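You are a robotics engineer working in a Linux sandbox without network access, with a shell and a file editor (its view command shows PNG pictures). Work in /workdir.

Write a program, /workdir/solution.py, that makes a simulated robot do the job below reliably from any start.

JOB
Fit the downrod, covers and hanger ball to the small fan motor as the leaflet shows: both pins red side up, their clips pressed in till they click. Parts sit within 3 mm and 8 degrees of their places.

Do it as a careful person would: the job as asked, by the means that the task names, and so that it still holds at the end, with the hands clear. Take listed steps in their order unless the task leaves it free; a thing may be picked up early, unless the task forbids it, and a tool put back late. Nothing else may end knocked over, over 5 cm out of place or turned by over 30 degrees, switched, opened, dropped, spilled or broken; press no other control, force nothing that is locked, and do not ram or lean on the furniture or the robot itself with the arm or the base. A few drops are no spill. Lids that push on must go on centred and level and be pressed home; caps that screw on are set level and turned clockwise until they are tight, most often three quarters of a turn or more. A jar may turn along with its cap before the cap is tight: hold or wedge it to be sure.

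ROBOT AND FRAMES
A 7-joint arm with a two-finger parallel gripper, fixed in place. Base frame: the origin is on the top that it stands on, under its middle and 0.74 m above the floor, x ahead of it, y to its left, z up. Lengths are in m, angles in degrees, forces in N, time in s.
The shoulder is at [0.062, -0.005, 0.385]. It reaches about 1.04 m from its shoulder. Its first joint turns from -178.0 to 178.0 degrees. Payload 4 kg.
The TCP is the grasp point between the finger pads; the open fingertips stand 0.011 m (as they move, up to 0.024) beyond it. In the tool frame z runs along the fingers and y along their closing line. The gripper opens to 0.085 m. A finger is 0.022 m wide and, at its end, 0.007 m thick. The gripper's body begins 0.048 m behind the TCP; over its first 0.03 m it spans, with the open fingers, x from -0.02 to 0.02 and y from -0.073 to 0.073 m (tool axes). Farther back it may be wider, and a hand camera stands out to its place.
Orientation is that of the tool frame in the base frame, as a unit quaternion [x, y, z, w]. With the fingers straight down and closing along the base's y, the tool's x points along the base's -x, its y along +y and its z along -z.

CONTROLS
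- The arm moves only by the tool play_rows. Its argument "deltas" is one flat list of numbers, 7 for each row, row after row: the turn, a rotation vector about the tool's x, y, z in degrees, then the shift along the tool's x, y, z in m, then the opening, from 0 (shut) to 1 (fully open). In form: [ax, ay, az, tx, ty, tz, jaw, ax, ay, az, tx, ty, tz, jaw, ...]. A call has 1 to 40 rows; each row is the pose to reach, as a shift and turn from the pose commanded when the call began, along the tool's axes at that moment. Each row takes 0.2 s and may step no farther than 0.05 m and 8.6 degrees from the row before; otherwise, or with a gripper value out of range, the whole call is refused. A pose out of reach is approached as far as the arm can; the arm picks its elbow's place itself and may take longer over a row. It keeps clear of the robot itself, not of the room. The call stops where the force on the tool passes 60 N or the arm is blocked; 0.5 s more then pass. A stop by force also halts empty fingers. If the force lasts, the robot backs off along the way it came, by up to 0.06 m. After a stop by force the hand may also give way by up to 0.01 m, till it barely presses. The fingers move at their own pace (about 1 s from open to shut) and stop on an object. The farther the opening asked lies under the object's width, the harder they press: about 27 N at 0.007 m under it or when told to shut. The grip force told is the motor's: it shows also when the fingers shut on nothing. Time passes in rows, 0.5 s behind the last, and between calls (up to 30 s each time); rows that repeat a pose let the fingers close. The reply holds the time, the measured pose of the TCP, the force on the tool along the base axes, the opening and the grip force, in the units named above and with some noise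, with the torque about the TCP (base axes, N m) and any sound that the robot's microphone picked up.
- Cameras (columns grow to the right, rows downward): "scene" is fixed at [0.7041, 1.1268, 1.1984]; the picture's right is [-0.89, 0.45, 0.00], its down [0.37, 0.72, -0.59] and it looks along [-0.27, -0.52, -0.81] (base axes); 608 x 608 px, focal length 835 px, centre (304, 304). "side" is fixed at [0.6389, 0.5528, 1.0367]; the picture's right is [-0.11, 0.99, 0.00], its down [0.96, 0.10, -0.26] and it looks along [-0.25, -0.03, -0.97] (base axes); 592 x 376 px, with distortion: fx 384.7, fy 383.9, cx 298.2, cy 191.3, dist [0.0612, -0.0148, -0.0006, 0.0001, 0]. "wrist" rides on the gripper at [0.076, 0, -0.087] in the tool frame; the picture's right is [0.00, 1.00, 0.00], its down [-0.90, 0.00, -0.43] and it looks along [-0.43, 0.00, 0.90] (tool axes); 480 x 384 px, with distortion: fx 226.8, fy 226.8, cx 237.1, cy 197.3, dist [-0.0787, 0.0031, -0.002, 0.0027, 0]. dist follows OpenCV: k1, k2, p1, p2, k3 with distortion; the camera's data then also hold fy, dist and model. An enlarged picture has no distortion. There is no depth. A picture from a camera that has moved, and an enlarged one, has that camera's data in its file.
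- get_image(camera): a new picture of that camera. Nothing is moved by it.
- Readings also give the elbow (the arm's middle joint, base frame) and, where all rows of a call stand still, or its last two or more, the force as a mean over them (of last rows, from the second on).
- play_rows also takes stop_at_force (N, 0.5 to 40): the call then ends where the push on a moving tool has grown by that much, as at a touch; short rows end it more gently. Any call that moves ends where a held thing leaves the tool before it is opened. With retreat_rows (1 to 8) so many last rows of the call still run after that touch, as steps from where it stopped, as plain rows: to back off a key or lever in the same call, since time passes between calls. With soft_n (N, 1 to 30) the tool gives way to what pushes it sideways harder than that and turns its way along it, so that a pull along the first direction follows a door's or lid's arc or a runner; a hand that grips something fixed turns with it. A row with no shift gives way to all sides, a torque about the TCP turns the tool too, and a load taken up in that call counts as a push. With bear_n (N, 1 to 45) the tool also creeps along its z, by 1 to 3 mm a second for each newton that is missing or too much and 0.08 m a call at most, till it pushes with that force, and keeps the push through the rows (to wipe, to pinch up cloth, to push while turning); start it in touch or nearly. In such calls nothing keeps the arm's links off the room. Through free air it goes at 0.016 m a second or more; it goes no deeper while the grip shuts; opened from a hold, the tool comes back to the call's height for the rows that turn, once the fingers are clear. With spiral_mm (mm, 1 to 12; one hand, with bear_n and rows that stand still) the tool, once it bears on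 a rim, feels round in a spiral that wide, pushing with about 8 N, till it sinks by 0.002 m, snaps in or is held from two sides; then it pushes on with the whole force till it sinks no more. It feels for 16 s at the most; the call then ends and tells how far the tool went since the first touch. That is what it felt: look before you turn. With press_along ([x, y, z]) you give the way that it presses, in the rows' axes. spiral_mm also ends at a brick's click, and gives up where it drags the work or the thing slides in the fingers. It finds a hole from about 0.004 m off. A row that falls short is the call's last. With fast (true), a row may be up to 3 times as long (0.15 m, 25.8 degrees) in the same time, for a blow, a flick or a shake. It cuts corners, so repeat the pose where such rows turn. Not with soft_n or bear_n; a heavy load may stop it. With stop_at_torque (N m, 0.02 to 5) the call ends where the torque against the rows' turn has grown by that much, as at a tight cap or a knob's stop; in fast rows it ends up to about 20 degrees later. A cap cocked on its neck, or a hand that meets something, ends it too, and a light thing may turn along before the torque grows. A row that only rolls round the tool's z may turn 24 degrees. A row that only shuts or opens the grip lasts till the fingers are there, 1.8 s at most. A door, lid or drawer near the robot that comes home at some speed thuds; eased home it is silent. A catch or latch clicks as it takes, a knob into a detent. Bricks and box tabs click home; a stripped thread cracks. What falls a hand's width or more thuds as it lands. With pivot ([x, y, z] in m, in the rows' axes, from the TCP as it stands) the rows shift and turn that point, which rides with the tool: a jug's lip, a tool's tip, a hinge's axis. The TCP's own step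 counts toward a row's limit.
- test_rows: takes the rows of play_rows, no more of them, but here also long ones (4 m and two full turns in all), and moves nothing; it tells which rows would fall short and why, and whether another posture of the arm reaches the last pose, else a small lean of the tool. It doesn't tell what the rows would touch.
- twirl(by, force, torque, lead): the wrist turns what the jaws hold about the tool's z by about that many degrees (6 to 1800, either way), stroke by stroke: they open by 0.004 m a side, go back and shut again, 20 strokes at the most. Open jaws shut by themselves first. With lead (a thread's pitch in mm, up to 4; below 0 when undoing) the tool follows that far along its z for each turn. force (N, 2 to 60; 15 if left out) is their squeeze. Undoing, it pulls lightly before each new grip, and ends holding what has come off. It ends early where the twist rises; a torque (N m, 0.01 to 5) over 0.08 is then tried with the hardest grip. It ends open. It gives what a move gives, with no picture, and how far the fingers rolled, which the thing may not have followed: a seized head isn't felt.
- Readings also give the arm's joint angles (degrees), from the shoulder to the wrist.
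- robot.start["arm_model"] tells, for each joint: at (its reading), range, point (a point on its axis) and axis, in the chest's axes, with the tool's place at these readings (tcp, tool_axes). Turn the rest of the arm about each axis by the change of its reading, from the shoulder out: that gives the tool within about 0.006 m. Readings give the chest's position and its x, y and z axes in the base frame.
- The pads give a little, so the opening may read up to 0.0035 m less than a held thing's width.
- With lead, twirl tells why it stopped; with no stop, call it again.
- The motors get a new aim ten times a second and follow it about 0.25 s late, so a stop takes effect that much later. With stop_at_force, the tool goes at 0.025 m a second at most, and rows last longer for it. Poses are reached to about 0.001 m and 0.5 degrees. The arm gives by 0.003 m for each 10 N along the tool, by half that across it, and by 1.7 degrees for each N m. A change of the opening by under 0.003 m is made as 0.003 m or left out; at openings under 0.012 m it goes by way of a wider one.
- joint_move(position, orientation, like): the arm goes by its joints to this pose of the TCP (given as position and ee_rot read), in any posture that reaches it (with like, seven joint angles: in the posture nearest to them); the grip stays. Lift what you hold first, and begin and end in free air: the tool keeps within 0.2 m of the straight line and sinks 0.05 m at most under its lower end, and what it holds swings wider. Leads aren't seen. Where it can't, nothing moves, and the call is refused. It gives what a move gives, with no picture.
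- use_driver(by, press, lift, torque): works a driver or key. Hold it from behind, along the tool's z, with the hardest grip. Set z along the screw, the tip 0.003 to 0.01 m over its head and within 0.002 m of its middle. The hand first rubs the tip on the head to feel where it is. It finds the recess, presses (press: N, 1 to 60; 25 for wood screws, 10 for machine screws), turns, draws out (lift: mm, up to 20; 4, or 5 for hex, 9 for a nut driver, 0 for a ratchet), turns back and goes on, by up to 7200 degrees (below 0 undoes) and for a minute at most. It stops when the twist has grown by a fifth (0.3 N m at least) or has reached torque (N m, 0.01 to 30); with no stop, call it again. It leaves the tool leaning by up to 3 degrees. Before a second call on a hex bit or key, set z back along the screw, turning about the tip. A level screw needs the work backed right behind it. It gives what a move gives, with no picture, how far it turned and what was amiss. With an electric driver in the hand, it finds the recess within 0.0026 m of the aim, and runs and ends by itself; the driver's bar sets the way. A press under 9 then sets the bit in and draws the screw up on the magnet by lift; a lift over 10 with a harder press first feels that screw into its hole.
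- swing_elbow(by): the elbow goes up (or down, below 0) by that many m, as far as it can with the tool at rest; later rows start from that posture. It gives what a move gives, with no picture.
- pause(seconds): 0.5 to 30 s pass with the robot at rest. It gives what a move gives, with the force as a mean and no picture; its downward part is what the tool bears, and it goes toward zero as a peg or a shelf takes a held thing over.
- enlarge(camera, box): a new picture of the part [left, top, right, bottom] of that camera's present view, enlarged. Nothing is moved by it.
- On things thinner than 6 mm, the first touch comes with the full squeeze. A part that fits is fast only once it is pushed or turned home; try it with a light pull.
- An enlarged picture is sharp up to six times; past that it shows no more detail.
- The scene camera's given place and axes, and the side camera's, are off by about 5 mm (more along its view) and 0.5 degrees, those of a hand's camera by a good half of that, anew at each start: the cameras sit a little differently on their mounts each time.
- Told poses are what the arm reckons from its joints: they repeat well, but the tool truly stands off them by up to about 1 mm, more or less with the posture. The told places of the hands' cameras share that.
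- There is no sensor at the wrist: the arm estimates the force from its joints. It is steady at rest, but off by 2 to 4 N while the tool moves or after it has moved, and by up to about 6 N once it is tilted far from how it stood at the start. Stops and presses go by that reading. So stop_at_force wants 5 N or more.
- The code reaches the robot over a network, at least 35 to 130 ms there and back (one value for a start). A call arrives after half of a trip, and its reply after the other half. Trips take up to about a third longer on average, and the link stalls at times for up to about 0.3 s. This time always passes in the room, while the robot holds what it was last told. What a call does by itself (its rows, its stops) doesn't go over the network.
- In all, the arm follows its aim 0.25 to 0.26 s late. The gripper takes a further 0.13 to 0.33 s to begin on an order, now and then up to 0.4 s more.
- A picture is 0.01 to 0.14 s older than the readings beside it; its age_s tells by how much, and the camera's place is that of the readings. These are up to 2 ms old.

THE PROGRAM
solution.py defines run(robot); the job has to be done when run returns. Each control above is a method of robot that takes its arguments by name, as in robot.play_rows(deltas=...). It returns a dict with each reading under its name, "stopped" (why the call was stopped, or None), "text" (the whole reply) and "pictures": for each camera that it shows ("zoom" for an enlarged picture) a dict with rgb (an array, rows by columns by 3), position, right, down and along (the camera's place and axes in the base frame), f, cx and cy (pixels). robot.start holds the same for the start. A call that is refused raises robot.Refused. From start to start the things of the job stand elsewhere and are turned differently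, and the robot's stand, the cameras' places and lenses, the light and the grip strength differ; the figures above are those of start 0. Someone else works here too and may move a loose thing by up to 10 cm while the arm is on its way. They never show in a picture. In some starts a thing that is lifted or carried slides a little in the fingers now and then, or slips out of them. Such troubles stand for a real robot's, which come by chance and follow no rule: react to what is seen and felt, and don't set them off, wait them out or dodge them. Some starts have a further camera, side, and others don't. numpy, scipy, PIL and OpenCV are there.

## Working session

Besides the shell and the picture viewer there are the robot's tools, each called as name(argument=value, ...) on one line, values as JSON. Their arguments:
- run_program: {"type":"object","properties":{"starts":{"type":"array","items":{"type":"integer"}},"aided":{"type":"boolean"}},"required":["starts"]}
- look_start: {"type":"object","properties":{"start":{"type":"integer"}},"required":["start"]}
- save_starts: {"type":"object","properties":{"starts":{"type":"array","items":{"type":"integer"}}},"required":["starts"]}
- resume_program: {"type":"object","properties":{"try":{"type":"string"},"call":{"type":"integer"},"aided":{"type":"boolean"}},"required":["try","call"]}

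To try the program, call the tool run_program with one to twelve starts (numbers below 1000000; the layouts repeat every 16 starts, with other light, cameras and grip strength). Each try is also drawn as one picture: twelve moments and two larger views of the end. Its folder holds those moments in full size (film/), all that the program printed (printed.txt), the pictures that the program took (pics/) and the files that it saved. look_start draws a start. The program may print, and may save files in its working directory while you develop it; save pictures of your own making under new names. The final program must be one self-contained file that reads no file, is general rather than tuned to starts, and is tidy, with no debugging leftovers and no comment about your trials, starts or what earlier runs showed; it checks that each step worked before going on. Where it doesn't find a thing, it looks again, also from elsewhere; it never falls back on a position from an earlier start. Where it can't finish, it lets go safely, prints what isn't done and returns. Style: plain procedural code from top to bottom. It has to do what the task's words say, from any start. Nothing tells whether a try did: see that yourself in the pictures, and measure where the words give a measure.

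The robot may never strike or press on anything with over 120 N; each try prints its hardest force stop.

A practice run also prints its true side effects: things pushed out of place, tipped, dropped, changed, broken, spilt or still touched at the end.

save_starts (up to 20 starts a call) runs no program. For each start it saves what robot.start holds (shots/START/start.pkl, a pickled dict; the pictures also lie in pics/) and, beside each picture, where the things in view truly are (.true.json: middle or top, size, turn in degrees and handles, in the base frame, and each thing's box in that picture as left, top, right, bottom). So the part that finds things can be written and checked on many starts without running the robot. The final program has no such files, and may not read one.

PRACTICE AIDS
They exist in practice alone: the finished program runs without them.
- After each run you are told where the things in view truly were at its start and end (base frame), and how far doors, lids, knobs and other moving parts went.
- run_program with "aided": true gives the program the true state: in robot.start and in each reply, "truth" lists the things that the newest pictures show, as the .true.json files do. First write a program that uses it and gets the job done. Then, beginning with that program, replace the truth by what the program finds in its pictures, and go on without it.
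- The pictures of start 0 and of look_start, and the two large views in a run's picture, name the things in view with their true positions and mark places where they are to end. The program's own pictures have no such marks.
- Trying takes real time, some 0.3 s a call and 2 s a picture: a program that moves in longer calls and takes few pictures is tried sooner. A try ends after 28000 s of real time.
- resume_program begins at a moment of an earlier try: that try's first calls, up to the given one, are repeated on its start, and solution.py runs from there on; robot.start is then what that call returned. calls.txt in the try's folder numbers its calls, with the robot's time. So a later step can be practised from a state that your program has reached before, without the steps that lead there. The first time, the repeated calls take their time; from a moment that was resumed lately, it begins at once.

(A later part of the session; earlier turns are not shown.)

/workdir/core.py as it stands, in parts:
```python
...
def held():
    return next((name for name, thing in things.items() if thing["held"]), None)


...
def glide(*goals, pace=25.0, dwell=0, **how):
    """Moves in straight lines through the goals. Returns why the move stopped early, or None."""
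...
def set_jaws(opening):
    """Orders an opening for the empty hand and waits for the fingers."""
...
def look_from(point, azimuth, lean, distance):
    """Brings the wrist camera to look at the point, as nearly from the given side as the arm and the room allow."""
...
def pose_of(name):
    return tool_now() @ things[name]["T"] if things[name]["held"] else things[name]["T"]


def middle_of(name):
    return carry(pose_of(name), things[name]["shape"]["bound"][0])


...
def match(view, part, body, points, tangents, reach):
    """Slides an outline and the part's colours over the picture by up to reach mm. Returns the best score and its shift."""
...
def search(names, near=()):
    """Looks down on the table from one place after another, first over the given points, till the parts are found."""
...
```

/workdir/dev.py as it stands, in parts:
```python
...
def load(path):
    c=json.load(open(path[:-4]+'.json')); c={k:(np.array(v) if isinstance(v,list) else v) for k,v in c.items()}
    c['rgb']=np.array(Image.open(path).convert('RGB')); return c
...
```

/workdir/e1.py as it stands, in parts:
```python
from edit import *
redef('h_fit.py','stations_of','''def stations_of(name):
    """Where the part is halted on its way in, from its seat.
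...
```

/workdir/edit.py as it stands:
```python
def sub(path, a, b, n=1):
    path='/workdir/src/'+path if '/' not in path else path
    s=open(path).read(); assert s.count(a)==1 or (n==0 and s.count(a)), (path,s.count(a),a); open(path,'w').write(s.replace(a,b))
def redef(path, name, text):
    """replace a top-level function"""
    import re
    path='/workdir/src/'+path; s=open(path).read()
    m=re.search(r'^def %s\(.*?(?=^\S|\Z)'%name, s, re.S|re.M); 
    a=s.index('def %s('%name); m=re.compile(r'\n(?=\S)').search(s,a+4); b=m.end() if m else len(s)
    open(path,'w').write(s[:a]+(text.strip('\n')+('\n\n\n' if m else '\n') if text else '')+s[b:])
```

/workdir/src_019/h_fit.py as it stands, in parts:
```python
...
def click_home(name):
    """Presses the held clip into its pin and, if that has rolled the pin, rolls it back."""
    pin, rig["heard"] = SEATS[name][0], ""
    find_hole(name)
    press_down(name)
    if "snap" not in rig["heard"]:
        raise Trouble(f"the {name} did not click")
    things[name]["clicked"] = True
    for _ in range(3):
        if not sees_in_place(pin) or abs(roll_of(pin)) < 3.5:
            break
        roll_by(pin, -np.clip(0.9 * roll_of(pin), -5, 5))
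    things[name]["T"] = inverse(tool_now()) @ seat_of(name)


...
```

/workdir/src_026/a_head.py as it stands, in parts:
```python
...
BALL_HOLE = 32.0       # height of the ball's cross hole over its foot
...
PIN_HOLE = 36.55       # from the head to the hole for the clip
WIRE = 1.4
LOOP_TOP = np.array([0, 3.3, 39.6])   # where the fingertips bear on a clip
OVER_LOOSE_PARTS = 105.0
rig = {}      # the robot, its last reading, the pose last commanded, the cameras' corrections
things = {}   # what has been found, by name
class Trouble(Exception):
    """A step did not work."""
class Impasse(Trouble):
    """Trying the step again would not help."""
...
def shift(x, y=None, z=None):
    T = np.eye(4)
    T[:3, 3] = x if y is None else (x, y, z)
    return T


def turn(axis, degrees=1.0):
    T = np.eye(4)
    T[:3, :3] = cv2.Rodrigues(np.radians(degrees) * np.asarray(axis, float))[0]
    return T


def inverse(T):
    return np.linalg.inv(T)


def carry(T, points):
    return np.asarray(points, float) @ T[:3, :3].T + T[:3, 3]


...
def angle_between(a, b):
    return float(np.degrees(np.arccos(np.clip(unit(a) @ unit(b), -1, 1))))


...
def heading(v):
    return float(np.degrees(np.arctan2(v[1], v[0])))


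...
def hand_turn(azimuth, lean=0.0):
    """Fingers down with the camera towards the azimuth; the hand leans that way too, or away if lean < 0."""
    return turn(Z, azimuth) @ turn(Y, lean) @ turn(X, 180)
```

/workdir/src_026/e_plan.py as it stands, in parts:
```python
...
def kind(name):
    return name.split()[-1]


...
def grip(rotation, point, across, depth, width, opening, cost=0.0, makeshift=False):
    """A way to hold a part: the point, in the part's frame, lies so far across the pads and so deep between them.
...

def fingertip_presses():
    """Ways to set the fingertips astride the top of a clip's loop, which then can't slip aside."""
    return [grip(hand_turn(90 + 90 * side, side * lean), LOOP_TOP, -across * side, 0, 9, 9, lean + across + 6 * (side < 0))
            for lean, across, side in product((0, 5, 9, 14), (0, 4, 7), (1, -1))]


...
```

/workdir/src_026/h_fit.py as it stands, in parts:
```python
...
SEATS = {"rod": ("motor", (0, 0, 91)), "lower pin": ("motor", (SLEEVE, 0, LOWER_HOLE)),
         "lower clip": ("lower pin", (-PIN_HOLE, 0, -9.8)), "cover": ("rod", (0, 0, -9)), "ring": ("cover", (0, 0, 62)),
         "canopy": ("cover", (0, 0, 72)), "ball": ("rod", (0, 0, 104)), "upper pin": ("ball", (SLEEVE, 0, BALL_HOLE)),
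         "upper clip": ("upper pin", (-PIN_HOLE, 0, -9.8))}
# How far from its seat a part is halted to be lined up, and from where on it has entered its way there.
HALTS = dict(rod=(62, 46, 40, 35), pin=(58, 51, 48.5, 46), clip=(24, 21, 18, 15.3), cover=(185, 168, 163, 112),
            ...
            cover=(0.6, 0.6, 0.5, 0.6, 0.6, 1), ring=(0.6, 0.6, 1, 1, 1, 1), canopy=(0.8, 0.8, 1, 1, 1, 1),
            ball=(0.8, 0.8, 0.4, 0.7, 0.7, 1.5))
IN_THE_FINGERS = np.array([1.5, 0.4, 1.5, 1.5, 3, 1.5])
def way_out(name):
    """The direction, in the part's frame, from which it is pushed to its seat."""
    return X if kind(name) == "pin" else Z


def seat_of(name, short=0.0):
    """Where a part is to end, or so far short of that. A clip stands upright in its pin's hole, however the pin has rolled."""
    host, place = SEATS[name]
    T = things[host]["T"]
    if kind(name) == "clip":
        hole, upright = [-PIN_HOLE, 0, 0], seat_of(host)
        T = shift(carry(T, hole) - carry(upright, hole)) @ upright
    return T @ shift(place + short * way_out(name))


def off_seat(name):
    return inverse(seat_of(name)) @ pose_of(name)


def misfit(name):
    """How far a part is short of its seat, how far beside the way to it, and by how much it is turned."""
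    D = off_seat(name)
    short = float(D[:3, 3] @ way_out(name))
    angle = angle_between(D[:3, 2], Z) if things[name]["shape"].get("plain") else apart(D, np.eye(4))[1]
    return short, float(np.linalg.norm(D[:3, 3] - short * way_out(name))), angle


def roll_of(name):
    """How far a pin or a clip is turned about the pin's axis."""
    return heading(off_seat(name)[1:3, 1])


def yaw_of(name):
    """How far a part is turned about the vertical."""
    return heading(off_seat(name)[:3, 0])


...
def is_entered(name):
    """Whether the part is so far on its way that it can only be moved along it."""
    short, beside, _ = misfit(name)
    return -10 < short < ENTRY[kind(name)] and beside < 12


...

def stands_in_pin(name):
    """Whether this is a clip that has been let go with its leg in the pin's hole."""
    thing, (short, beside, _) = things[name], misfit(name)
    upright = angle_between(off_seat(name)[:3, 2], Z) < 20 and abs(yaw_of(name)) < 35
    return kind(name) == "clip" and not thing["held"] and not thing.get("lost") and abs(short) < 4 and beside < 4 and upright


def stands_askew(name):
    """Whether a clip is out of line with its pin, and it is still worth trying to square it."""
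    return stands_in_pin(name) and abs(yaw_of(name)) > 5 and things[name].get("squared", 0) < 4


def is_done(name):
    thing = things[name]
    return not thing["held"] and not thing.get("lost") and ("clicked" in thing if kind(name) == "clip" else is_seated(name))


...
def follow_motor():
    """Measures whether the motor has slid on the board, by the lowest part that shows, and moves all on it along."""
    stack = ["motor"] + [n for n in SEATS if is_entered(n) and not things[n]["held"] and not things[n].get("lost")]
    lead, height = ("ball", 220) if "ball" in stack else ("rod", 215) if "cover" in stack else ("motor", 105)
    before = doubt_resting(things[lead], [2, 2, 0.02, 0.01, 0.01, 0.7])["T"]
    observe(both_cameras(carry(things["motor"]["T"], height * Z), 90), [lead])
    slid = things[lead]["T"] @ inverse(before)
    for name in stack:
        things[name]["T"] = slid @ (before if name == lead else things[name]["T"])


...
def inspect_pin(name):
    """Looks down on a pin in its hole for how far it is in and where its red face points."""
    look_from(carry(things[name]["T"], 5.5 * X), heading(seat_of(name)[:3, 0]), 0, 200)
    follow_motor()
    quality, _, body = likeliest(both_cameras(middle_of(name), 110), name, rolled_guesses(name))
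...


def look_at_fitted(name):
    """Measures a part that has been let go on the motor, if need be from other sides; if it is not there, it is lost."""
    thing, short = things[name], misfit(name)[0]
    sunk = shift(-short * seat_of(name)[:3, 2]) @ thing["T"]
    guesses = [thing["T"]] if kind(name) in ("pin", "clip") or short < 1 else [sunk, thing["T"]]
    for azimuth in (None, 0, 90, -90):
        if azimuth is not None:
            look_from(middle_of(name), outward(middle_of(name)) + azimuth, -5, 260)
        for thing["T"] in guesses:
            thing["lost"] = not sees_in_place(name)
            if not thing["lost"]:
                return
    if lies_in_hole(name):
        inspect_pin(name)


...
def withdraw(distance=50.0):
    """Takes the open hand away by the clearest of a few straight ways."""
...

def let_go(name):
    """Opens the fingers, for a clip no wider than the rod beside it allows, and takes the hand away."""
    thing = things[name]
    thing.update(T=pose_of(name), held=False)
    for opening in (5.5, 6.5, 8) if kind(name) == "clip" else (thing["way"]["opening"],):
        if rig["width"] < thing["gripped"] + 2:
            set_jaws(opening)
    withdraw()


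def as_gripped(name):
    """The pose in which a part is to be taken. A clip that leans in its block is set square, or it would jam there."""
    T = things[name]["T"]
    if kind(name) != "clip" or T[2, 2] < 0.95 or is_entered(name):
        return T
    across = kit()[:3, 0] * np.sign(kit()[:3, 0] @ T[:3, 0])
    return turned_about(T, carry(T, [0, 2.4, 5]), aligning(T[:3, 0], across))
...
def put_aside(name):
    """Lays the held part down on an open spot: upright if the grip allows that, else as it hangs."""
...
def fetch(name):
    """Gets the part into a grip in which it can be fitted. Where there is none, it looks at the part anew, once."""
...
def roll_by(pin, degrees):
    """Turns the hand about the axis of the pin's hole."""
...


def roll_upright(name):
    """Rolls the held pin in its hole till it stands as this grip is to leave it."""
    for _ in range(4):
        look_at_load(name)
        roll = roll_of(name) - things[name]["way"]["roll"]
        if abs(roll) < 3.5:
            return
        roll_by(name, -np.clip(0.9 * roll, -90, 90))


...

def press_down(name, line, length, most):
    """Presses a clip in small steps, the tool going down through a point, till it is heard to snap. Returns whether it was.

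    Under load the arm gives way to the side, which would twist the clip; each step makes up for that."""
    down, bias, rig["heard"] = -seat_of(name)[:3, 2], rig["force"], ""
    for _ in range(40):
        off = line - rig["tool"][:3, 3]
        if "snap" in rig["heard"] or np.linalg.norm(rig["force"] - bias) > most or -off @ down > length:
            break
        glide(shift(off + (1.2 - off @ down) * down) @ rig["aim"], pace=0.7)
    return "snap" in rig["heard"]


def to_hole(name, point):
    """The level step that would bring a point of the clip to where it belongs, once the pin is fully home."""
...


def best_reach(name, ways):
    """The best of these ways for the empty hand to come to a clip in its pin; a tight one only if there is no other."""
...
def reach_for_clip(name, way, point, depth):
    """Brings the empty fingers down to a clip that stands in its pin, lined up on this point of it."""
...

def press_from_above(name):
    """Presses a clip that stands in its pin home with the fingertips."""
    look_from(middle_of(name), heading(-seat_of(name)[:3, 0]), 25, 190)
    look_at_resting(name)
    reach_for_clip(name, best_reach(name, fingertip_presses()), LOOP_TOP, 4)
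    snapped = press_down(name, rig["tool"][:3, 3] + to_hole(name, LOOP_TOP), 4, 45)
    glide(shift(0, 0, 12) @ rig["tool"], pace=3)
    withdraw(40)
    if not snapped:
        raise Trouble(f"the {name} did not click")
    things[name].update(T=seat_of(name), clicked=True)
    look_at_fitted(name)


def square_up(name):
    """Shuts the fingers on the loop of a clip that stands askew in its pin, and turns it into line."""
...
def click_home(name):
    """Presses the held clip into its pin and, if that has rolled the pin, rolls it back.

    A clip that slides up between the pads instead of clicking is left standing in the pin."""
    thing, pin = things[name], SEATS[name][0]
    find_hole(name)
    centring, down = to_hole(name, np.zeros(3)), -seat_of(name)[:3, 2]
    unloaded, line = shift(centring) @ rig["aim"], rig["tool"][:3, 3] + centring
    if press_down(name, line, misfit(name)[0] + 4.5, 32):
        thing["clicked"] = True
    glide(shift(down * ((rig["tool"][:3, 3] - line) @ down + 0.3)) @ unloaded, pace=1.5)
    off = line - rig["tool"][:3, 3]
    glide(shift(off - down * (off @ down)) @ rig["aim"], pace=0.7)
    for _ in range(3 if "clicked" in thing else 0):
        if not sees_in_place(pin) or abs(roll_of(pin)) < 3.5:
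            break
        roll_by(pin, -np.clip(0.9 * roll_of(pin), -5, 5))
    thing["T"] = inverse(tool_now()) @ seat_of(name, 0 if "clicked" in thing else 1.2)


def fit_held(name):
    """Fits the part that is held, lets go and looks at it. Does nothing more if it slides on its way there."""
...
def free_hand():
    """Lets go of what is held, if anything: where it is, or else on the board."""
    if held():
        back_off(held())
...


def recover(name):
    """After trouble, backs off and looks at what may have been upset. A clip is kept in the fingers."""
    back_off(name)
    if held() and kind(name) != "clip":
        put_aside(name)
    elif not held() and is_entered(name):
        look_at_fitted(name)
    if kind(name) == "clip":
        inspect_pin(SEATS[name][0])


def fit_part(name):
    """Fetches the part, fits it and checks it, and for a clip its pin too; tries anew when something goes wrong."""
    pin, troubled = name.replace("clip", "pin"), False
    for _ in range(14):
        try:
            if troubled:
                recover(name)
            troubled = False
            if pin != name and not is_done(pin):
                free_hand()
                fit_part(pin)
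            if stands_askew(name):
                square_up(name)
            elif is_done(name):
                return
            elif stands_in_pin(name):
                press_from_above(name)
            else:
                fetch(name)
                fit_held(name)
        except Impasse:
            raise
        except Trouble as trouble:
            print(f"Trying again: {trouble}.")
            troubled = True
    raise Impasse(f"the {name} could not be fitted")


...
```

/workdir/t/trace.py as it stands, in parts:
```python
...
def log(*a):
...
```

```bash
cd /workdir && cat > t/tr2.py <<'E'
# moves and true tilt of the lower pin, rod and ball from a pattern on
import pickle,sys,re,numpy as np
run,pat,end=sys.argv[1:4]
on=False; last=''
for l in open(f'runs/{run}/log.txt'):
    if pat in l: on=True
    if not on: continue
    if end in l: break
    if l.startswith('>>'): print(l.strip())
    if ' play_' in l:
        v=re.findall(r'\[([^\]]*)\]',l); p,e,F=[np.array(x.split(),float) for x in v[:3]]
        print('  mv',p.tolist(),'F',F.tolist(),'STOP' if 'STOP' in l else '')
    m=re.search(r'(upper pin|ball) change.*misfit (.*)',l)
    if m and m[1] in pat+sys.argv[4]: print('        ',m[1],m[2])
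    m=re.match(r'\s+view (\d+) wrist',l)
    if m:
        d=pickle.load(open(f'runs/{run}/view{int(m[1]):03d}.pkl','rb')); tr=d['truth'] or []
        mo=[t for t in tr if 'motor' in t['name']]; out=[]
        if not mo: continue
        a=np.radians(mo[0]['yaw']); R=np.array([[np.cos(a),np.sin(a),0],[-np.sin(a),np.cos(a),0],[0,0,1]])
        for t in tr:
            c=R@(np.array(t['centre'])-np.r_[mo[0]['centre'][:2],0])*1000
            if np.hypot(*c[:2])<70 and any(k in t['name'] for k in ('pin','rod','ball','clip')): out.append('%s %s t%s y%.0f'%(t['name'].split()[-1],np.round(c).astype(int).tolist(),t.get('tilt'),(t['yaw']-mo[0]['yaw']+180)%360-180))
        s=' | '.join(out)
        if s!=last: print('     v'+m[1],s); last=s
E
python3 -m t.tr2 026_start189 ">> bring_in upper pin" "DONE upper pin" "" | cut -c1-190
```

```text
>> bring_in upper pin
  mv [29.6, -192.9, 280.1] F [1.4, 1.6, 0.3] 
  mv [91.0, -0.8, 246.3] F [1.1, 1.9, 0.7] 
     v226 downrod [1, 1, 167] t0 y0 | pin [59, 1, 227] t1 y0 | ball [1, 0, 220] t0 y0 | pin [0, 0, 107] t0 y0
         upper pin [57.6  3.2  2.2]
  mv [84.4, -4.9, 246.1] F [2.2, 2.9, 1.6] 
     v230 downrod [1, 1, 167] t0 y0 | pin [52, -3, 226] t1 y-2 | ball [1, 0, 220] t0 y0 | pin [0, 0, 107] t0 y0
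         upper pin [50.3  1.4  0.8]
  mv [83.0, -3.3, 247.1] F [1.3, 2.8, 1.8] 
     v232 downrod [1, 1, 167] t0 y0 | pin [50, -1, 227] t1 y-2 | ball [1, 0, 220] t0 y0 | pin [0, 0, 107] t0 y0
         upper pin [49.3  1.8  1.9]
  mv [79.8, -5.8, 246.6] F [0.5, 2.2, 0.3] 
>> slide_home upper pin
  mv [71.7, -5.1, 246.5] F [0.8, 1.3, 1.9] 
     v234 downrod [1, 1, 167] t0 y0 | pin [40, -1, 226] t0 y-4 | ball [1, 0, 220] t0 y1 | pin [0, 0, 107] t0 y0
         upper pin [38.9  2.7  4.3]
  mv [63.4, -5.1, 246.9] F [1.3, 2.5, 0.7] 
     v238 downrod [-1, 0, 167] t2 y0 | pin [31, -1, 227] t0 y-4 | ball [-4, -1, 220] t2 y0 | pin [0, 0, 107] t1 y0
     v240 downrod [-1, -1, 167] t2 y0 | pin [32, -2, 227] t1 y-4 | ball [-3, -1, 220] t2 y0 | pin [1, -1, 107] t1 y0
         upper pin [36.   2.7  4.7]
  mv [68.0, -5.4, 246.3] F [1.3, 1.2, -0.2] 
  mv [67.9, -5.7, 247.2] F [1.5, 1.4, 0.1] 
  mv [59.0, -5.2, 246.8] F [2.8, 1.7, 0.5] 
     v242 downrod [1, -1, 167] t0 y0 | pin [28, -2, 227] t1 y-4 | ball [1, -1, 220] t0 y-1 | pin [1, -1, 107] t6 y0
         upper pin [28.   2.   3.6]
  mv [50.7, -5.7, 247.0] F [1.5, 1.4, 0.7] 
     v246 downrod [0, 0, 167] t1 y0 | pin [18, -1, 227] t1 y-4 | ball [-1, -1, 220] t1 y-1 | pin [0, 0, 107] t8 y0
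         upper pin [21.   2.   3.7]
  mv [43.8, -5.0, 247.0] F [3.3, 2.5, 0.6] 
     v250 downrod [-1, -1, 167] t2 y-2 | pin [12, -2, 227] t1 y-4 | ball [-4, -1, 220] t2 y-3 | pin [1, -1, 107] t14 y0
         upper pin [18.1  0.6  2.8]
  mv [48.7, -4.9, 246.8] F [0.5, 1.5, 0.6] 
  mv [48.5, -5.1, 247.3] F [0.5, 1.1, -1.2] 
  mv [38.4, -5.4, 247.4] F [3.2, 2.1, -0.3] 
     v254 downrod [1, -1, 167] t0 y-3 | pin [7, -1, 227] t1 y-4 | ball [1, -1, 220] t0 y-3 | pin [0, 0, 107] t15 y-1
         upper pin [7.2 0.4 2.4]
  mv [30.5, -4.8, 247.1] F [1.5, 1.5, 0.6] 
     v258 downrod [-1, -1, 167] t1 y-3 | pin [-1, -1, 227] t1 y-4 | ball [-1, -1, 220] t1 y-3 | pin [1, -1, 107] t15 y-1
         upper pin [-0.3  0.6  1.4]
>> let_go upper pin
  mv [30.5, -4.6, 247.0] F [1.3, 1.4, 1.1] 
  mv [30.6, -4.7, 297.3] F [2.2, 1.1, 1.4] 
     v262 downrod [0, 0, 167] t0 y-3 | pin [0, 0, 227] t1 y-4 | ball [0, 0, 220] t0 y-3 | pin [1, 1, 107] t16 y-1
         upper pin [0.8 0.4 2.9]
```

```bash
cd /workdir && for r in 192 196; do echo "=== $r"; python3 -m t.tr2 026_start$r ">> bring_in ball" "DONE upper pin" "upper pin" | grep -v "^  mv" | sed 's/downrod/rod/; s/  */ /g' | cut -c1-150; done
```

```text
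=== 192
>> bring_in ball
 v206 rod [1, 0, 167] t0 y-3 | pin [0, 0, 107] t0 y-1 | ball [-42, -9, 292] t0 y-3 | clip [-20, 3, 118] t0 y-6
 v210 rod [1, 0, 167] t0 y-3 | pin [0, 0, 107] t0 y-1 | ball [-2, 0, 294] t0 y-2 | clip [-20, 3, 118] t0 y-6
 ball [72.3 0.8 1. ]
 v212 rod [1, 0, 167] t0 y-3 | pin [0, 0, 107] t0 y-1 | ball [0, -1, 281] t0 y-3 | clip [-20, 3, 118] t0 y-6
 ball [60.8 1.2 0.3]
 v214 rod [1, 0, 167] t0 y-3 | pin [0, 0, 107] t0 y-1 | ball [0, 1, 275] t0 y-3 | clip [-20, 3, 118] t0 y-6
 ball [55.2 0.6 0.3]
>> slide_home ball
 v216 rod [0, 0, 167] t1 y1 | pin [0, 0, 107] t7 y0 | ball [1, 0, 220] t1 y-1 | clip [-20, 4, 117] t7 y-5
 ball [-0.1 1. 1.4]
>> let_go ball
 v218 rod [0, 0, 167] t0 y1 | pin [0, 0, 107] t7 y0 | ball [1, 0, 220] t0 y0 | clip [-20, 4, 117] t7 y-5
 ball [-0.3 1.7 1.3]
>> pick upper pin
>> lift upper pin
 v224 rod [0, 0, 167] t0 y1 | pin [0, 0, 107] t7 y0 | ball [1, 0, 220] t0 y-1 | clip [-20, 4, 117] t7 y-5
>> bring_in upper pin
 v226 rod [0, 0, 167] t0 y1 | pin [0, 0, 107] t7 y0 | ball [1, 0, 220] t0 y-1 | pin [62, 0, 228] t0 y-1 | clip [-20, 4, 117] t7 y-5
 ball [-0.2 1.2 2. ]
 upper pin [61.1 1.3 0.9]
 ball [-0.6 2.3 2.2]
 v230 rod [0, 0, 167] t0 y1 | pin [0, 0, 107] t7 y0 | ball [1, 0, 220] t0 y-1 | pin [51, 0, 227] t0 y-1 | clip [-20, 4, 117] t7 y-5
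 upper pin [50.4 0.5 0.5]
 ball [-0.6 2.2 2.1]
 v232 rod [0, 0, 167] t0 y1 | pin [0, 0, 107] t7 y0 | ball [1, 0, 220] t0 y-1 | pin [49, 0, 227] t0 y-1 | clip [-20, 4, 117] t7 y-5
 upper pin [48.5 0.4 1. ]
 ball [-1.3 3.1 1.6]
>> slide_home upper pin
 v234 rod [0, 0, 167] t0 y1 | pin [0, 0, 107] t8 y0 | ball [1, 0, 220] t0 y-1 | pin [39, 0, 227] t0 y0 | clip [-20, 5, 117] t8 y-5
 ball [-1.3 3. 2.3]
 upper pin [38.6 0.8 1.1]
 ball [-1.3 3.1 2.4]
 v238 rod [0, 0, 167] t0 y1 | pin [0, 0, 107] t8 y0 | ball [0, 1, 220] t0 y-1 | pin [31, 1, 227] t0 y0 | clip [-20, 5, 117] t8 y-5
 ball [-1.3 2.7 2.1]
 v240 rod [0, 0, 167] t0 y1 | pin [0, 0, 107] t9 y0 | ball [0, 1, 220] t0 y-1 | pin [31, 1, 227] t0 y0 | clip [-20, 5, 117] t9 y-5
 upper pin [31.3 0.9 0.7]
 ball [-1.3 3.2 2.1]
 v242 rod [0, 0, 167] t0 y1 | pin [0, 0, 107] t7 y0 | ball [0, 1, 220] t0 y-1 | pin [23, 1, 227] t0 y0 | clip [-20, 4, 117] t7 y-5
 ball [-1.3 3.4 2.3]
 upper pin [23. 0.7 0.9]
 ball [-1.6 3.4 3.1]
 v246 rod [0, 0, 167] t0 y1 | pin [0, 0, 107] t8 y0 | ball [0, 1, 220] t0 y-1 | pin [15, 1, 227] t0 y0 | clip [-20, 4, 117] t8 y-5
 ball [-1.6 4. 3. ]
 upper pin [14.7 0.5 0.5]
 ball [-1.5 3.2 3.1]
 v250 rod [0, 0, 167] t0 y0 | pin [0, 0, 107] t8 y0 | ball [0, 1, 220] t0 y-1 | pin [7, 1, 227] t0 y0 | clip [-20, 4, 117] t8 y-5
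 ball [-1.5 3.4 2.9]
 upper pin [6.8 0.2 0.7]
 ball [-1.4 3.1 2.5]
 v254 rod [0, 0, 167] t0 y0 | pin [0, 0, 107] t9 y0 | ball [-1, 1, 220] t0 y-1 | pin [-1, 1, 227] t0 y0 | clip [-20, 5, 117] t9 y-5
 ball [-1.3 2. 2.4]
 upper pin [0.7 0. 0.6]
 ball [-1.2 2.8 2.5]
>> let_go upper pin
 v258 rod [0, 0, 167] t0 y1 | pin [0, 0, 107] t6 y0 | ball [0, 0, 220] t0 y-1 | pin [0, 0, 227] t0 y0 | clip [-20, 4, 117] t6 y-5
 upper pin [1.6 1.2 3.7]
 ball [-1. 2.4 2.2]
=== 196
>> bring_in ball
 v174 rod [1, 1, 167] t0 y0 | ball [-43, 12, 292] t0 y0 | pin [0, 0, 107] t1 y0
 v176 rod [1, 1, 167] t0 y0 | ball [-43, 12, 293] t0 y0 | pin [0, 0, 107] t1 y0
 v178 rod [1, 1, 167] t0 y0 | ball [1, 1, 291] t1 y0 | pin [0, 0, 107] t1 y0
 ball [71.3 0.2 0.5]
 v180 rod [1, 1, 167] t0 y0 | ball [0, 0, 280] t1 y0 | pin [0, 0, 107] t1 y0
 ball [60. 0.4 0.4]
 v182 rod [1, 1, 167] t0 y0 | ball [0, 0, 275] t0 y0 | pin [0, 0, 107] t1 y0
 ball [55.5 0. 0.3]
>> slide_home ball
 v184 rod [1, 1, 167] t0 y0 | ball [1, -1, 220] t1 y0 | pin [0, 0, 107] t2 y0
 ball [0.4 0.6 0.6]
>> let_go ball
 v186 rod [0, 0, 167] t0 y0 | ball [0, 0, 220] t0 y0 | pin [0, 0, 107] t2 y0
 ball [0.3 1.1 0.2]
>> pick upper pin
>> lift upper pin
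>> lay_down upper pin
>> let_go upper pin
 v196 rod [1, 1, 167] t0 y0 | ball [0, 0, 220] t0 y0 | pin [0, 0, 107] t2 y0
>> pick upper pin
>> lift upper pin
>> bring_in upper pin
 v206 rod [1, 1, 167] t0 y0 | pin [59, 1, 228] t0 y0 | ball [0, 0, 220] t0 y0 | pin [0, 0, 107] t2 y0
 ball [0.3 1.3 0.4]
 upper pin [59.9 2.6 2.2]
 ball [0.1 0.7 0.9]
 v212 rod [1, 1, 167] t0 y0 | pin [50, -1, 226] t1 y-2 | ball [0, 0, 220] t0 y0 | pin [0, 0, 107] t2 y0
 upper pin [50.1 1.3 1. ]
 ball [0.2 1.4 2.2]
 v214 rod [1, 1, 167] t0 y0 | pin [49, -1, 227] t0 y-3 | ball [0, 0, 220] t0 y0 | pin [0, 0, 107] t2 y0
 upper pin [48.3 0.3 1.2]
 ball [0.2 1.3 2.1]
>> slide_home upper pin
 v216 rod [1, 1, 167] t0 y0 | pin [39, -1, 227] t0 y-2 | ball [0, 0, 220] t0 y-1 | pin [0, 0, 107] t2 y0
 ball [0.2 1.1 1.8]
 upper pin [39.1 0.9 1.3]
 ball [0.2 1.8 1.7]
 v220 rod [0, 0, 167] t0 y0 | pin [30, -1, 227] t0 y-2 | ball [0, 0, 220] t0 y0 | pin [0, 0, 107] t2 y0
 ball [0.2 1.9 1.5]
 upper pin [29.4 1.3 2.3]
 ball [-0.6 3.4 1.9]
 v224 rod [0, 0, 167] t0 y0 | pin [22, -1, 227] t0 y-2 | ball [0, 0, 220] t0 y0 | pin [0, 0, 107] t3 y0
 ball [-0.6 2.9 1.9]
 upper pin [21.2 1.7 2.1]
 ball [-1.1 2.9 1.8]
 v228 rod [0, 0, 167] t0 y0 | pin [14, -1, 227] t0 y-2 | ball [0, -1, 220] t0 y0 | pin [0, 0, 107] t4 y0
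 ball [-1.1 3.4 1.8]
 upper pin [12.5 1.9 2.2]
 ball [-1.4 2.4 1.7]
 v232 rod [0, 0, 167] t0 y0 | pin [7, 0, 227] t0 y-2 | ball [0, 0, 220] t0 y-1 | pin [0, 0, 107] t7 y0
 ball [-1.4 2.5 1.8]
 v234 rod [0, 0, 167] t0 y0 | pin [6, -1, 227] t0 y-2 | ball [0, 0, 220] t0 y-1 | pin [0, 0, 107] t7 y0
 upper pin [5.2 1.9 2.4]
 ball [-1.5 2. 1.9]
 v236 rod [0, 0, 167] t1 y0 | pin [0, -1, 227] t0 y-2 | ball [0, -1, 220] t1 y-1 | pin [0, 0, 107] t8 y0
 ball [-1.5 2.3 1.9]
 upper pin [-1.6 2.5 2.3]
 ball [-1.6 1.8 1.6]
>> let_go upper pin
 v240 rod [1, 1, 167] t0 y0 | pin [0, 0, 227] t0 y-1 | ball [0, 0, 220] t0 y-1 | pin [0, 0, 107] t9 y0
 upper pin [0.2 0.7 1.6]
 ball [-1.9 1.1 1.7]
```

```bash
cd /workdir && for r in 188 189 190 191 192 193 194 195 196 197 198; do echo -n "$r: "; awk '/>> bring_in ball/{on=1} on&&/ball change/{match($0,/now \[[^]]*\] \[[^]]*\]/); s=substr($0,RSTART,RLENGTH); sub(/.*\] \[ */,"",s); split(s,a," "); printf "%s ",a[1]} on&&/DONE ball/{printf "| "} on&&/>> slide_home upper/{printf "|| "} /DONE upper pin/{exit}' runs/026_start$r/log.txt | cut -c1-260; echo; done
```

```text
188: 0.9 0.6 0.3 0.3 0.3 0.2 | 0.2 0.3 0.3 0.3 || -0.2 -0.2 -0.3 -0.3 0. 0.1 0.1 0.1 0.6 0.6 0.6 0.4 0.5 

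189: -0.1 -0.1 0.4 0.4 0.1 0.1 | -1.4 -2.3 -1.6 -3.4 || -2.1 0.2 0. 0.2 -0.5 -0.7 -0.7 -0.7 -2.3 -2.8 -3.3 -3.5 -3.6 -3.5 -3.5 

190: -0.9 -1. -1. -0.9 -1. -1. | -1.4 -1.5 -2.1 -1.6 || -1.7 -1.8 -1.4 -1. -1.5 -1.6 -1.6 -1.5 -1.3 -1.2 -1.3 -1.4 -1.3 -1.4 -1.5 

191: 0.2 0.1 0.1 0.1 0.2 0.2 | -1.1 -1.6 -0.9 -5.6 || -5.6 -9.1 -8.5 -4.8 -4.4 -2.6 -2.4 -2. -1.7 -0.8 -0.9 -1. -0.9 -1. -0.6 -0.7 -1.1 -1.3 -1.3 -1.2 -1.5 -1.8 -1.9 -1.9 -2.3 -2.5 -2.9 -3.1 -3.3 -3.4 -3.5 -3.5 -4.2 -4.5 -4.6 -4.7 -4.8 -4.7 -4.5 -4.6 -4. -4.2 -4.3 

192: -2.5 -2. -3. -3. -1.2 -0.5 | -1.2 -1.3 -0.8 -0.3 || -1. -1.3 -1. -0.9 -1.1 -1.2 -1. -1. -0.8 -0.8 -0.7 -0.7 -0.7 

193: -0.5 -0.6 -0.5 -0.5 -0.5 -0.6 | -1.9 -2.9 -2.2 -0.3 || -1.2 -1.6 -0.9 -1.2 -1.6 -1.6 -1.5 -1.5 -1.5 -1.4 -1.5 -1.4 -1.4 -1.4 -1.3 

194: 0.6 1.1 1.1 1.1 1.1 1.1 | 1.1 1.2 1.3 1.3 || 1.9 1.9 1.6 1.5 1.5 1.3 1.3 1.3 1.2 1.2 1.2 1.2 1.1 1. 1. 1. 

195: 0.3 0.3 0.3 0.3 0.2 0.3 | 0.4 0.3 0. 0.5 || 0.8 1. 1.3 1.3 0.8 0.8 0.6 0.5 0.5 0.4 0.2 0.2 0.4 

196: 0.3 -0.2 -0.3 0.2 0.2 0.1 | -0.5 -1.1 -2.1 -1.6 || -1.1 -0.8 -0.1 0.2 0. -0. -0.2 -0.2 -0.4 -0.4 -0.6 -0.6 -0.7 

197: 0.6 0.6 0.5 0.5 0.8 0.7 | -0. -1. -1.4 -1.5 -3.3 0.2 || 1.3 1.2 1.5 5.4 3.9 3.2 3. 2.9 2.9 2.9 3.1 3. 1.5 1.3 1.4 1.3 1.2 

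198: -0.4 -0.4 0. 0. -0.3 0.2 | 0.1 -0.4 -3.8 -2.4 || -2.4 -1.8 -1.3 -0.9 -0.6 -0.3 -0. 0.4 0.3 0.5 0.4 0.3 -0.6 -1.2 -1.8 -2. -2.3 -2.6 -2.8 -2.8 -2.9 -2.8 -2.9 -3. -1.7 
```

```bash
cd /workdir && cat > t/sign.py <<'E'
# lower pin's roll with the side to which the clip has gone
import pickle,sys,glob,re,numpy as np
for run in sys.argv[1:]:
    phase={}; cur=''
    for l in open(f'runs/{run}/log.txt'):
        if l.startswith('>>'): cur=' '.join(w[:5] for w in l.split()[1:4] if not w[0].isdigit())
        m=re.match(r'\s+view (\d+) wrist',l)
        if m: phase[int(m[1])]=cur
    last=None; out=[]; began=False
    for n in sorted(phase):
        began|='press' in phase[n] or 'let_g lower clip' in phase[n]
        if not began: continue
        tr=pickle.load(open(f'runs/{run}/view{n:03d}.pkl','rb'))['truth'] or []
        pin=[t for t in tr if t['name']=='cross pin' and abs(t['centre'][2]-.107)<.002]
        clip=[t for t in tr if 'clip' in t['name'] and abs(t['centre'][2]-.116)<.006]
        if not pin: continue
        t=pin[0]; y=''
        if clip:
            a=np.radians(t['yaw']); d=(np.array(clip[0]['centre'])-t['centre'])*1000; y='(%.1f)'%(-np.sin(a)*d[0]+np.cos(a)*d[1])
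        if last is None or abs(t['tilt']-last)>=2: out.append('%s:%d%s'%(phase[n],t['tilt'],y)); last=t['tilt']
    print(run[-3:],' | '.join(out),'END',t['tilt'],y)
E
python3 -m t.sign $(cd runs; ls -d 026_* 025_start18[124567] 025_start176) | cut -c1-420
```

```text
176 let_g lower clip:1(3.0) | press upper clip:3 | slide upper pin:1 END 1 
181 press lower clip:4(4.2) | press lower clip:1(3.6) | let_g lower clip:7(1.4) | roll_ lower pin:0(4.2) | pick canop:20 | lift upper pin:22 | slide upper pin:24 | slide upper pin:30 | slide upper pin:32 | let_g upper pin:34 | press upper clip:32 | let_g upper clip:50 END 50 
182 press lower clip:3(3.2) | let_g lower clip:1(3.5) | pick canop:8(2.1) | slide ball:5(2.1) | slide upper pin:0(3.5) | slide upper pin:3(4.2) | let_g upper pin:0 END 0 
184 let_g lower clip:4(4.2) | press lower clip:0(2.8) | pick canop:40(9.5) | slide ball:46(9.5) | slide ball:48(9.5) | slide upper pin:50(9.9) | slide upper pin:52(9.9) | slide upper pin:57 | slide upper pin:62 | let_g upper clip:76 END 76 
185 press lower clip:5(4.2) | press lower clip:1(4.2) | slide cover:5(4.2) | slide canop:3(4.2) | slide upper pin:1(3.5) END 1 
186 press lower clip:4(3.9) | let_g lower clip:0(3.5) END 0 
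187 press lower clip:2(3.4) | lift cover:0(3.0) | slide upper pin:2(4.0) | slide upper pin:0(3.0) | slide upper pin:2(3.0) | let_g upper pin:0 END 0 
188 press lower clip:2(3.2) | let_g lower clip:7(4.2) | let_g upper pin:5 | press upper clip:7 END 6 
189 let_g lower clip:1(3.5) | slide upper pin:6 | slide upper pin:8 | slide upper pin:14 | let_g upper pin:16 | let_g upper clip:18 END 18 
190 press lower clip:2(3.3) | let_g lower clip:0(3.0) END 0 (3.0)
191 press lower clip:4(4.3) | press lower clip:1(3.4) | slide upper pin:5 | let_g upper pin:7 | let_g upper clip:2 END 2 
192 press lower clip:4(3.3) | let_g lower clip:0(3.0) | slide ball:7(4.0) | slide upper pin:9(5.0) | slide upper pin:7(4.0) | slide upper pin:9(5.0) | let_g upper pin:6(4.0) END 6 (4.0)
193 press lower clip:2(3.7) | let_g lower clip:0(3.0) END 0 
194 press lower clip:1(3.3) END 1 
195 press lower clip:4(3.9) | press lower clip:1(3.2) | press upper clip:3(3.5) END 2 (3.5)
196 press lower clip:4(4.6) | press lower clip:1(3.2) | slide upper pin:3 | slide upper pin:7 | let_g upper pin:9 END 8 
197 press lower clip:3(3.9) | let_g lower clip:1(2.8) END 0 
198 press lower clip:1(3.9) | let_g lower clip:4(3.5) | slide canop:6 | slide upper pin:3 | slide upper pin:6 | slide upper pin:0 | let_g upper clip:3 END 3 
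199 let_g lower clip:12(6.0) | roll_ lower pin:10(5.3) | roll_ lower pin:1 END 0 (3.0)
```

```bash
cd /workdir && cat > /tmp/e.py <<'E'
import sys; sys.path.insert(0,'/workdir')
from edit import *
sub('h_fit.py','''# How far from its seat a part is halted''','''# Parts that are lined up with the motor however their hosts have turned, and the point of the host that they go by.
SQUARE_WITH_MOTOR = {"ball": (0, 0, 136), "upper pin": (0, 0, BALL_HOLE),
                     "lower clip": (-PIN_HOLE, 0, 0), "upper clip": (-PIN_HOLE, 0, 0)}
# How far from its seat a part is halted''')
redef('h_fit.py','seat_of','''def seat_of(name, short=0.0):
    """Where a part is to end, or so far short of that."""
    host, place = SEATS[name]
    T = things[host]["T"]
    if name in SQUARE_WITH_MOTOR:
        point, motor = SQUARE_WITH_MOTOR[name], things["motor"]["T"]
        T = shift(carry(T, point) - carry(motor, point)) @ motor
    return T @ shift(place + short * way_out(name))
''')
sub('h_fit.py','''[2, 2, 0.02, 0.01, 0.01, 0.7])["T"]''','''[2, 2, 0.02, 0.01, 0.01, 0.7 if lead == "motor" else 0.05])["T"]''')
sub('h_fit.py','''ball=(0.8, 0.8, 0.4, 0.7, 0.7, 1.5))''','''ball=(0.8, 0.8, 0.3, 0.5, 0.5, 0.7))''')
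redef('h_fit.py','stands_in_pin','''def stands_in_pin(name):
    """Whether this is a clip that has been let go with its leg in the pin's hole."""
    thing, (short, beside, _) = things[name], misfit(name)
    upright = angle_between(off_seat(name)[:3, 2], Z) < 30 and abs(yaw_of(name)) < 45
    return kind(name) == "clip" and not thing["held"] and not thing.get("lost") and -4 < short < 9 and beside < 6 and upright
''')
sub('h_fit.py','''def is_done(name):''','''def leans(name):
    """Whether a clip has rolled aside with its pin, and it is still worth trying to right them."""
    most = 2.5 if "clicked" in things[name] else 12
    return stands_in_pin(name) and abs(roll_of(name)) > most and things[name].get("righted", 0) < 3


def is_done(name):''')
sub('h_fit.py','''def look_at_fitted(name):''','''def inspect_clip(name):
    """Looks at a clip in its pin face-on. Once it has clicked, its tilt is the best measure of the pin's roll."""
    thing, pin = things[name], SEATS[name][0]
    look_from(middle_of(name), heading(-seat_of(name)[:3, 0]), 25, 190)
    look_at_fitted(name)
    if "clicked" in thing and not thing["lost"]:
        things[pin]["T"] = things[pin]["T"] @ turn(X, roll_of(name) - roll_of(pin))


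def look_at_fitted(name):''')
redef('h_fit.py','let_go','''def let_go(name):
    """Opens the fingers and takes the hand away.

    For a clip they open no wider than the rod beside it allows, and leave it straight away from the pin, not to roll that."""
    thing = things[name]
    thing.update(T=pose_of(name), held=False)
    for opening in (5.5, 6.5, 8) if kind(name) == "clip" else (thing["way"]["opening"],):
        if rig["width"] < thing["gripped"] + 2:
            set_jaws(opening)
    if kind(name) == "clip":
        glide(shift(thing["T"][:3, :3] @ [0, 4, 17]) @ rig["aim"], pace=3, stop_at_force=10)
    withdraw()
''')
sub('h_fit.py','''        if abs(roll) < 3.5:
            return
        roll_by(name, -np.clip(0.9 * roll, -90, 90))''','''        if abs(roll) < 1.5:
            return
        roll_by(name, -np.clip(0.95 * roll, -90, 90))''')
redef('h_fit.py','press_down','''def press_down(name, line, length, give):
    """Presses a clip in small steps, the tool going down through a point, till it is heard to snap. Returns whether it was.

    It ends where the clip has given so much without a snap. Under load the arm yields to the side, which would twist
    the clip; each step makes up for that."""
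    down, bias, rig["heard"] = -seat_of(name)[:3, 2], rig["force"], ""
    for _ in range(40):
        off, force = line - rig["tool"][:3, 3], np.linalg.norm(rig["force"] - bias)
        if force > 4:
            length = min(length, give - off @ down)
        if "snap" in rig["heard"] or force > 35 or -off @ down > length:
            break
        glide(shift(off + (1.2 - off @ down) * down) @ rig["aim"], pace=0.7)
    return "snap" in rig["heard"]
''')
redef('h_fit.py','press_from_above','''def press_from_above(name):
    """Presses a clip that stands in its pin home with the fingertips."""
    reach_for_clip(name, best_reach(name, fingertip_presses()), LOOP_TOP, -1)
    line = rig["tool"][:3, 3] + to_hole(name, LOOP_TOP)
    snapped = press_down(name, line, max(misfit(name)[0], 0) + 6, 2.5)
    glide(shift(0, 0, 12) @ rig["tool"], pace=3)
    withdraw(40)
    if not snapped:
        raise Trouble(f"the {name} did not click")
    things[name].update(T=seat_of(name), clicked=True)
''')
sub('h_fit.py','''    let_go(name)
    look_at_fitted(name)


def click_home''','''    let_go(name)


def right_pin(name):
    """Takes a clip's pin by its head and sets it right. A clip that stands in it goes along."""
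    thing, pin, goes_along = things[name], SEATS[name][0], stands_in_pin(name)
    free_hand()
    before = things[pin]["T"]
    thing["righted"] = thing.get("righted", 0) + goes_along
    fetch(pin)
    fit_held(pin)
    if goes_along:
        thing["T"] = things[pin]["T"] @ inverse(before) @ thing["T"]


def click_home''')
sub('h_fit.py','''    if press_down(name, line, misfit(name)[0] + 4.5, 32):''','''    if press_down(name, line, misfit(name)[0] + 4, 1.6):''')
sub('h_fit.py','''    for _ in range(3 if "clicked" in thing else 0):
''','''    for _ in range(3):
''')
sub('h_fit.py','''    let_go(name)
    look_at_fitted(name)


def back_off''','''    let_go(name)
    if kind(name) != "clip":
        look_at_fitted(name)


def back_off''')
redef('h_fit.py','recover','''def recover(name):
    """After trouble, backs off and looks at what may have been upset. A clip is kept in the fingers."""
    back_off(held() or name)
    if held() and kind(held()) != "clip":
        put_aside(held())
    elif not held() and is_entered(name):
        look_at_fitted(name)
    if kind(name) == "clip" and not stands_in_pin(name):
        inspect_pin(SEATS[name][0])


def work_on(name):
    """Does what the part, or for a clip its pin, needs next. Returns False if it needs nothing more."""
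    if kind(name) == "clip" and (not is_done(SEATS[name][0]) or leans(name)):
        right_pin(name)
    elif stands_askew(name):
        square_up(name)
    elif is_done(name):
        return False
    elif stands_in_pin(name):
        press_from_above(name)
    else:
        fetch(name)
        fit_held(name)
    if stands_in_pin(name):
        inspect_clip(name)
    return True
''')
redef('h_fit.py','fit_part','''def fit_part(name):
    """Works on the part till it is seen to be fitted; tries anew when something goes wrong."""
    troubled = False
    for _ in range(18):
        try:
            if troubled:
                recover(name)
            troubled = False
            if not work_on(name):
                return
        except Impasse:
            raise
        except Trouble as trouble:
            print(f"Trying again: {trouble}.")
            troubled = True
    raise Impasse(f"the {name} could not be fitted")
''')
redef('e_plan.py','fingertip_presses','''def fingertip_presses():
    """Ways to set the fingertips astride the top of a clip's loop: a narrow gap holds it without wedging it round."""
    return [grip(hand_turn(90 + 90 * side, side * lean), LOOP_TOP, -across * side, 0, 4, 4, 3 * lean + across + 6 * (side < 0))
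            for lean, across, side in product((0, 4, 7, 10, 14), (0, 4, 7), (1, -1))]
''')
sub('a_head.py','LOOP_TOP = np.array([0, 3.3, 39.6])','LOOP_TOP = np.array([0, 3.3, 41.0])')
E
python3 /tmp/e.py && sed -n '/^def reach_for_clip/,/^def fit_held/p' src/h_fit.py
```

```text
def reach_for_clip(name, way, point, depth):
    """Brings the empty fingers down to a clip that stands in its pin, lined up on this point of it."""
    seat = seat_of(name)

    def over_clip(height):
        return shift(carry(pose_of(name), point) - carry(seat, point - height * Z)) @ seat @ way["T"]

    ready_jaws(way["opening"])
    travel(over_clip(35))
    for height, pace in (14 - depth, 2), (-depth, 0.7):
        sees_in_place(name)
        glide(over_clip(height) @ inverse(tool_now()) @ rig["aim"], pace=pace, stop_at_force=5)


def press_from_above(name):
    """Presses a clip that stands in its pin home with the fingertips."""
    reach_for_clip(name, best_reach(name, fingertip_presses()), LOOP_TOP, -1)
    line = rig["tool"][:3, 3] + to_hole(name, LOOP_TOP)
    snapped = press_down(name, line, max(misfit(name)[0], 0) + 6, 2.5)
    glide(shift(0, 0, 12) @ rig["tool"], pace=3)
    withdraw(40)
    if not snapped:
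        raise Trouble(f"the {name} did not click")
    things[name].update(T=seat_of(name), clicked=True)


def square_up(name):
    """Shuts the fingers on the loop of a clip that stands askew in its pin, and turns it into line."""
    thing, yaw = things[name], yaw_of(name)
    thing["squared"] = thing.get("squared", 0) + 1
    square = best_reach(name, loop_pinches())
    way = best_reach(name, [dict(square, T=turn(Z, a) @ square["T"], cost=20 * abs(a - yaw), yaw=a)
                            for a in np.linspace(yaw, 0, 6)])
    reach_for_clip(name, way, 24 * Z, 0)
    set_jaws(0)
    glide(turned_about(rig["aim"], carry(thing["T"], 24 * Z), turn(Z, -way["yaw"])), pace=1, dwell=3, stop_at_force=8)
    thing.update(T=inverse(tool_now()) @ seat_of(name, misfit(name)[0]), held=True, gripped=rig["width"])
    let_go(name)


def right_pin(name):
    """Takes a clip's pin by its head and sets it right. A clip that stands in it goes along."""
    thing, pin, goes_along = things[name], SEATS[name][0], stands_in_pin(name)
    free_hand()
    before = things[pin]["T"]
    thing["righted"] = thing.get("righted", 0) + goes_along
    fetch(pin)
    fit_held(pin)
    if goes_along:
        thing["T"] = things[pin]["T"] @ inverse(before) @ thing["T"]


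def click_home(name):
    """Presses the held clip into its pin and, if that has rolled the pin, rolls it back.

    A clip that slides up between the pads instead of clicking is left standing in the pin."""
    thing, pin = things[name], SEATS[name][0]
    find_hole(name)
    centring, down = to_hole(name, np.zeros(3)), -seat_of(name)[:3, 2]
    unloaded, line = shift(centring) @ rig["aim"], rig["tool"][:3, 3] + centring
    if press_down(name, line, misfit(name)[0] + 4, 1.6):
        thing["clicked"] = True
    glide(shift(down * ((rig["tool"][:3, 3] - line) @ down + 0.3)) @ unloaded, pace=1.5)
    off = line - rig["tool"][:3, 3]
    glide(shift(off - down * (off @ down)) @ rig["aim"], pace=0.7)
    for _ in range(3):
        if not sees_in_place(pin) or abs(roll_of(pin)) < 3.5:
            break
        roll_by(pin, -np.clip(0.9 * roll_of(pin), -5, 5))
    thing["T"] = inverse(tool_now()) @ seat_of(name, 0 if "clicked" in thing else 1.2)


def fit_held(name):
```

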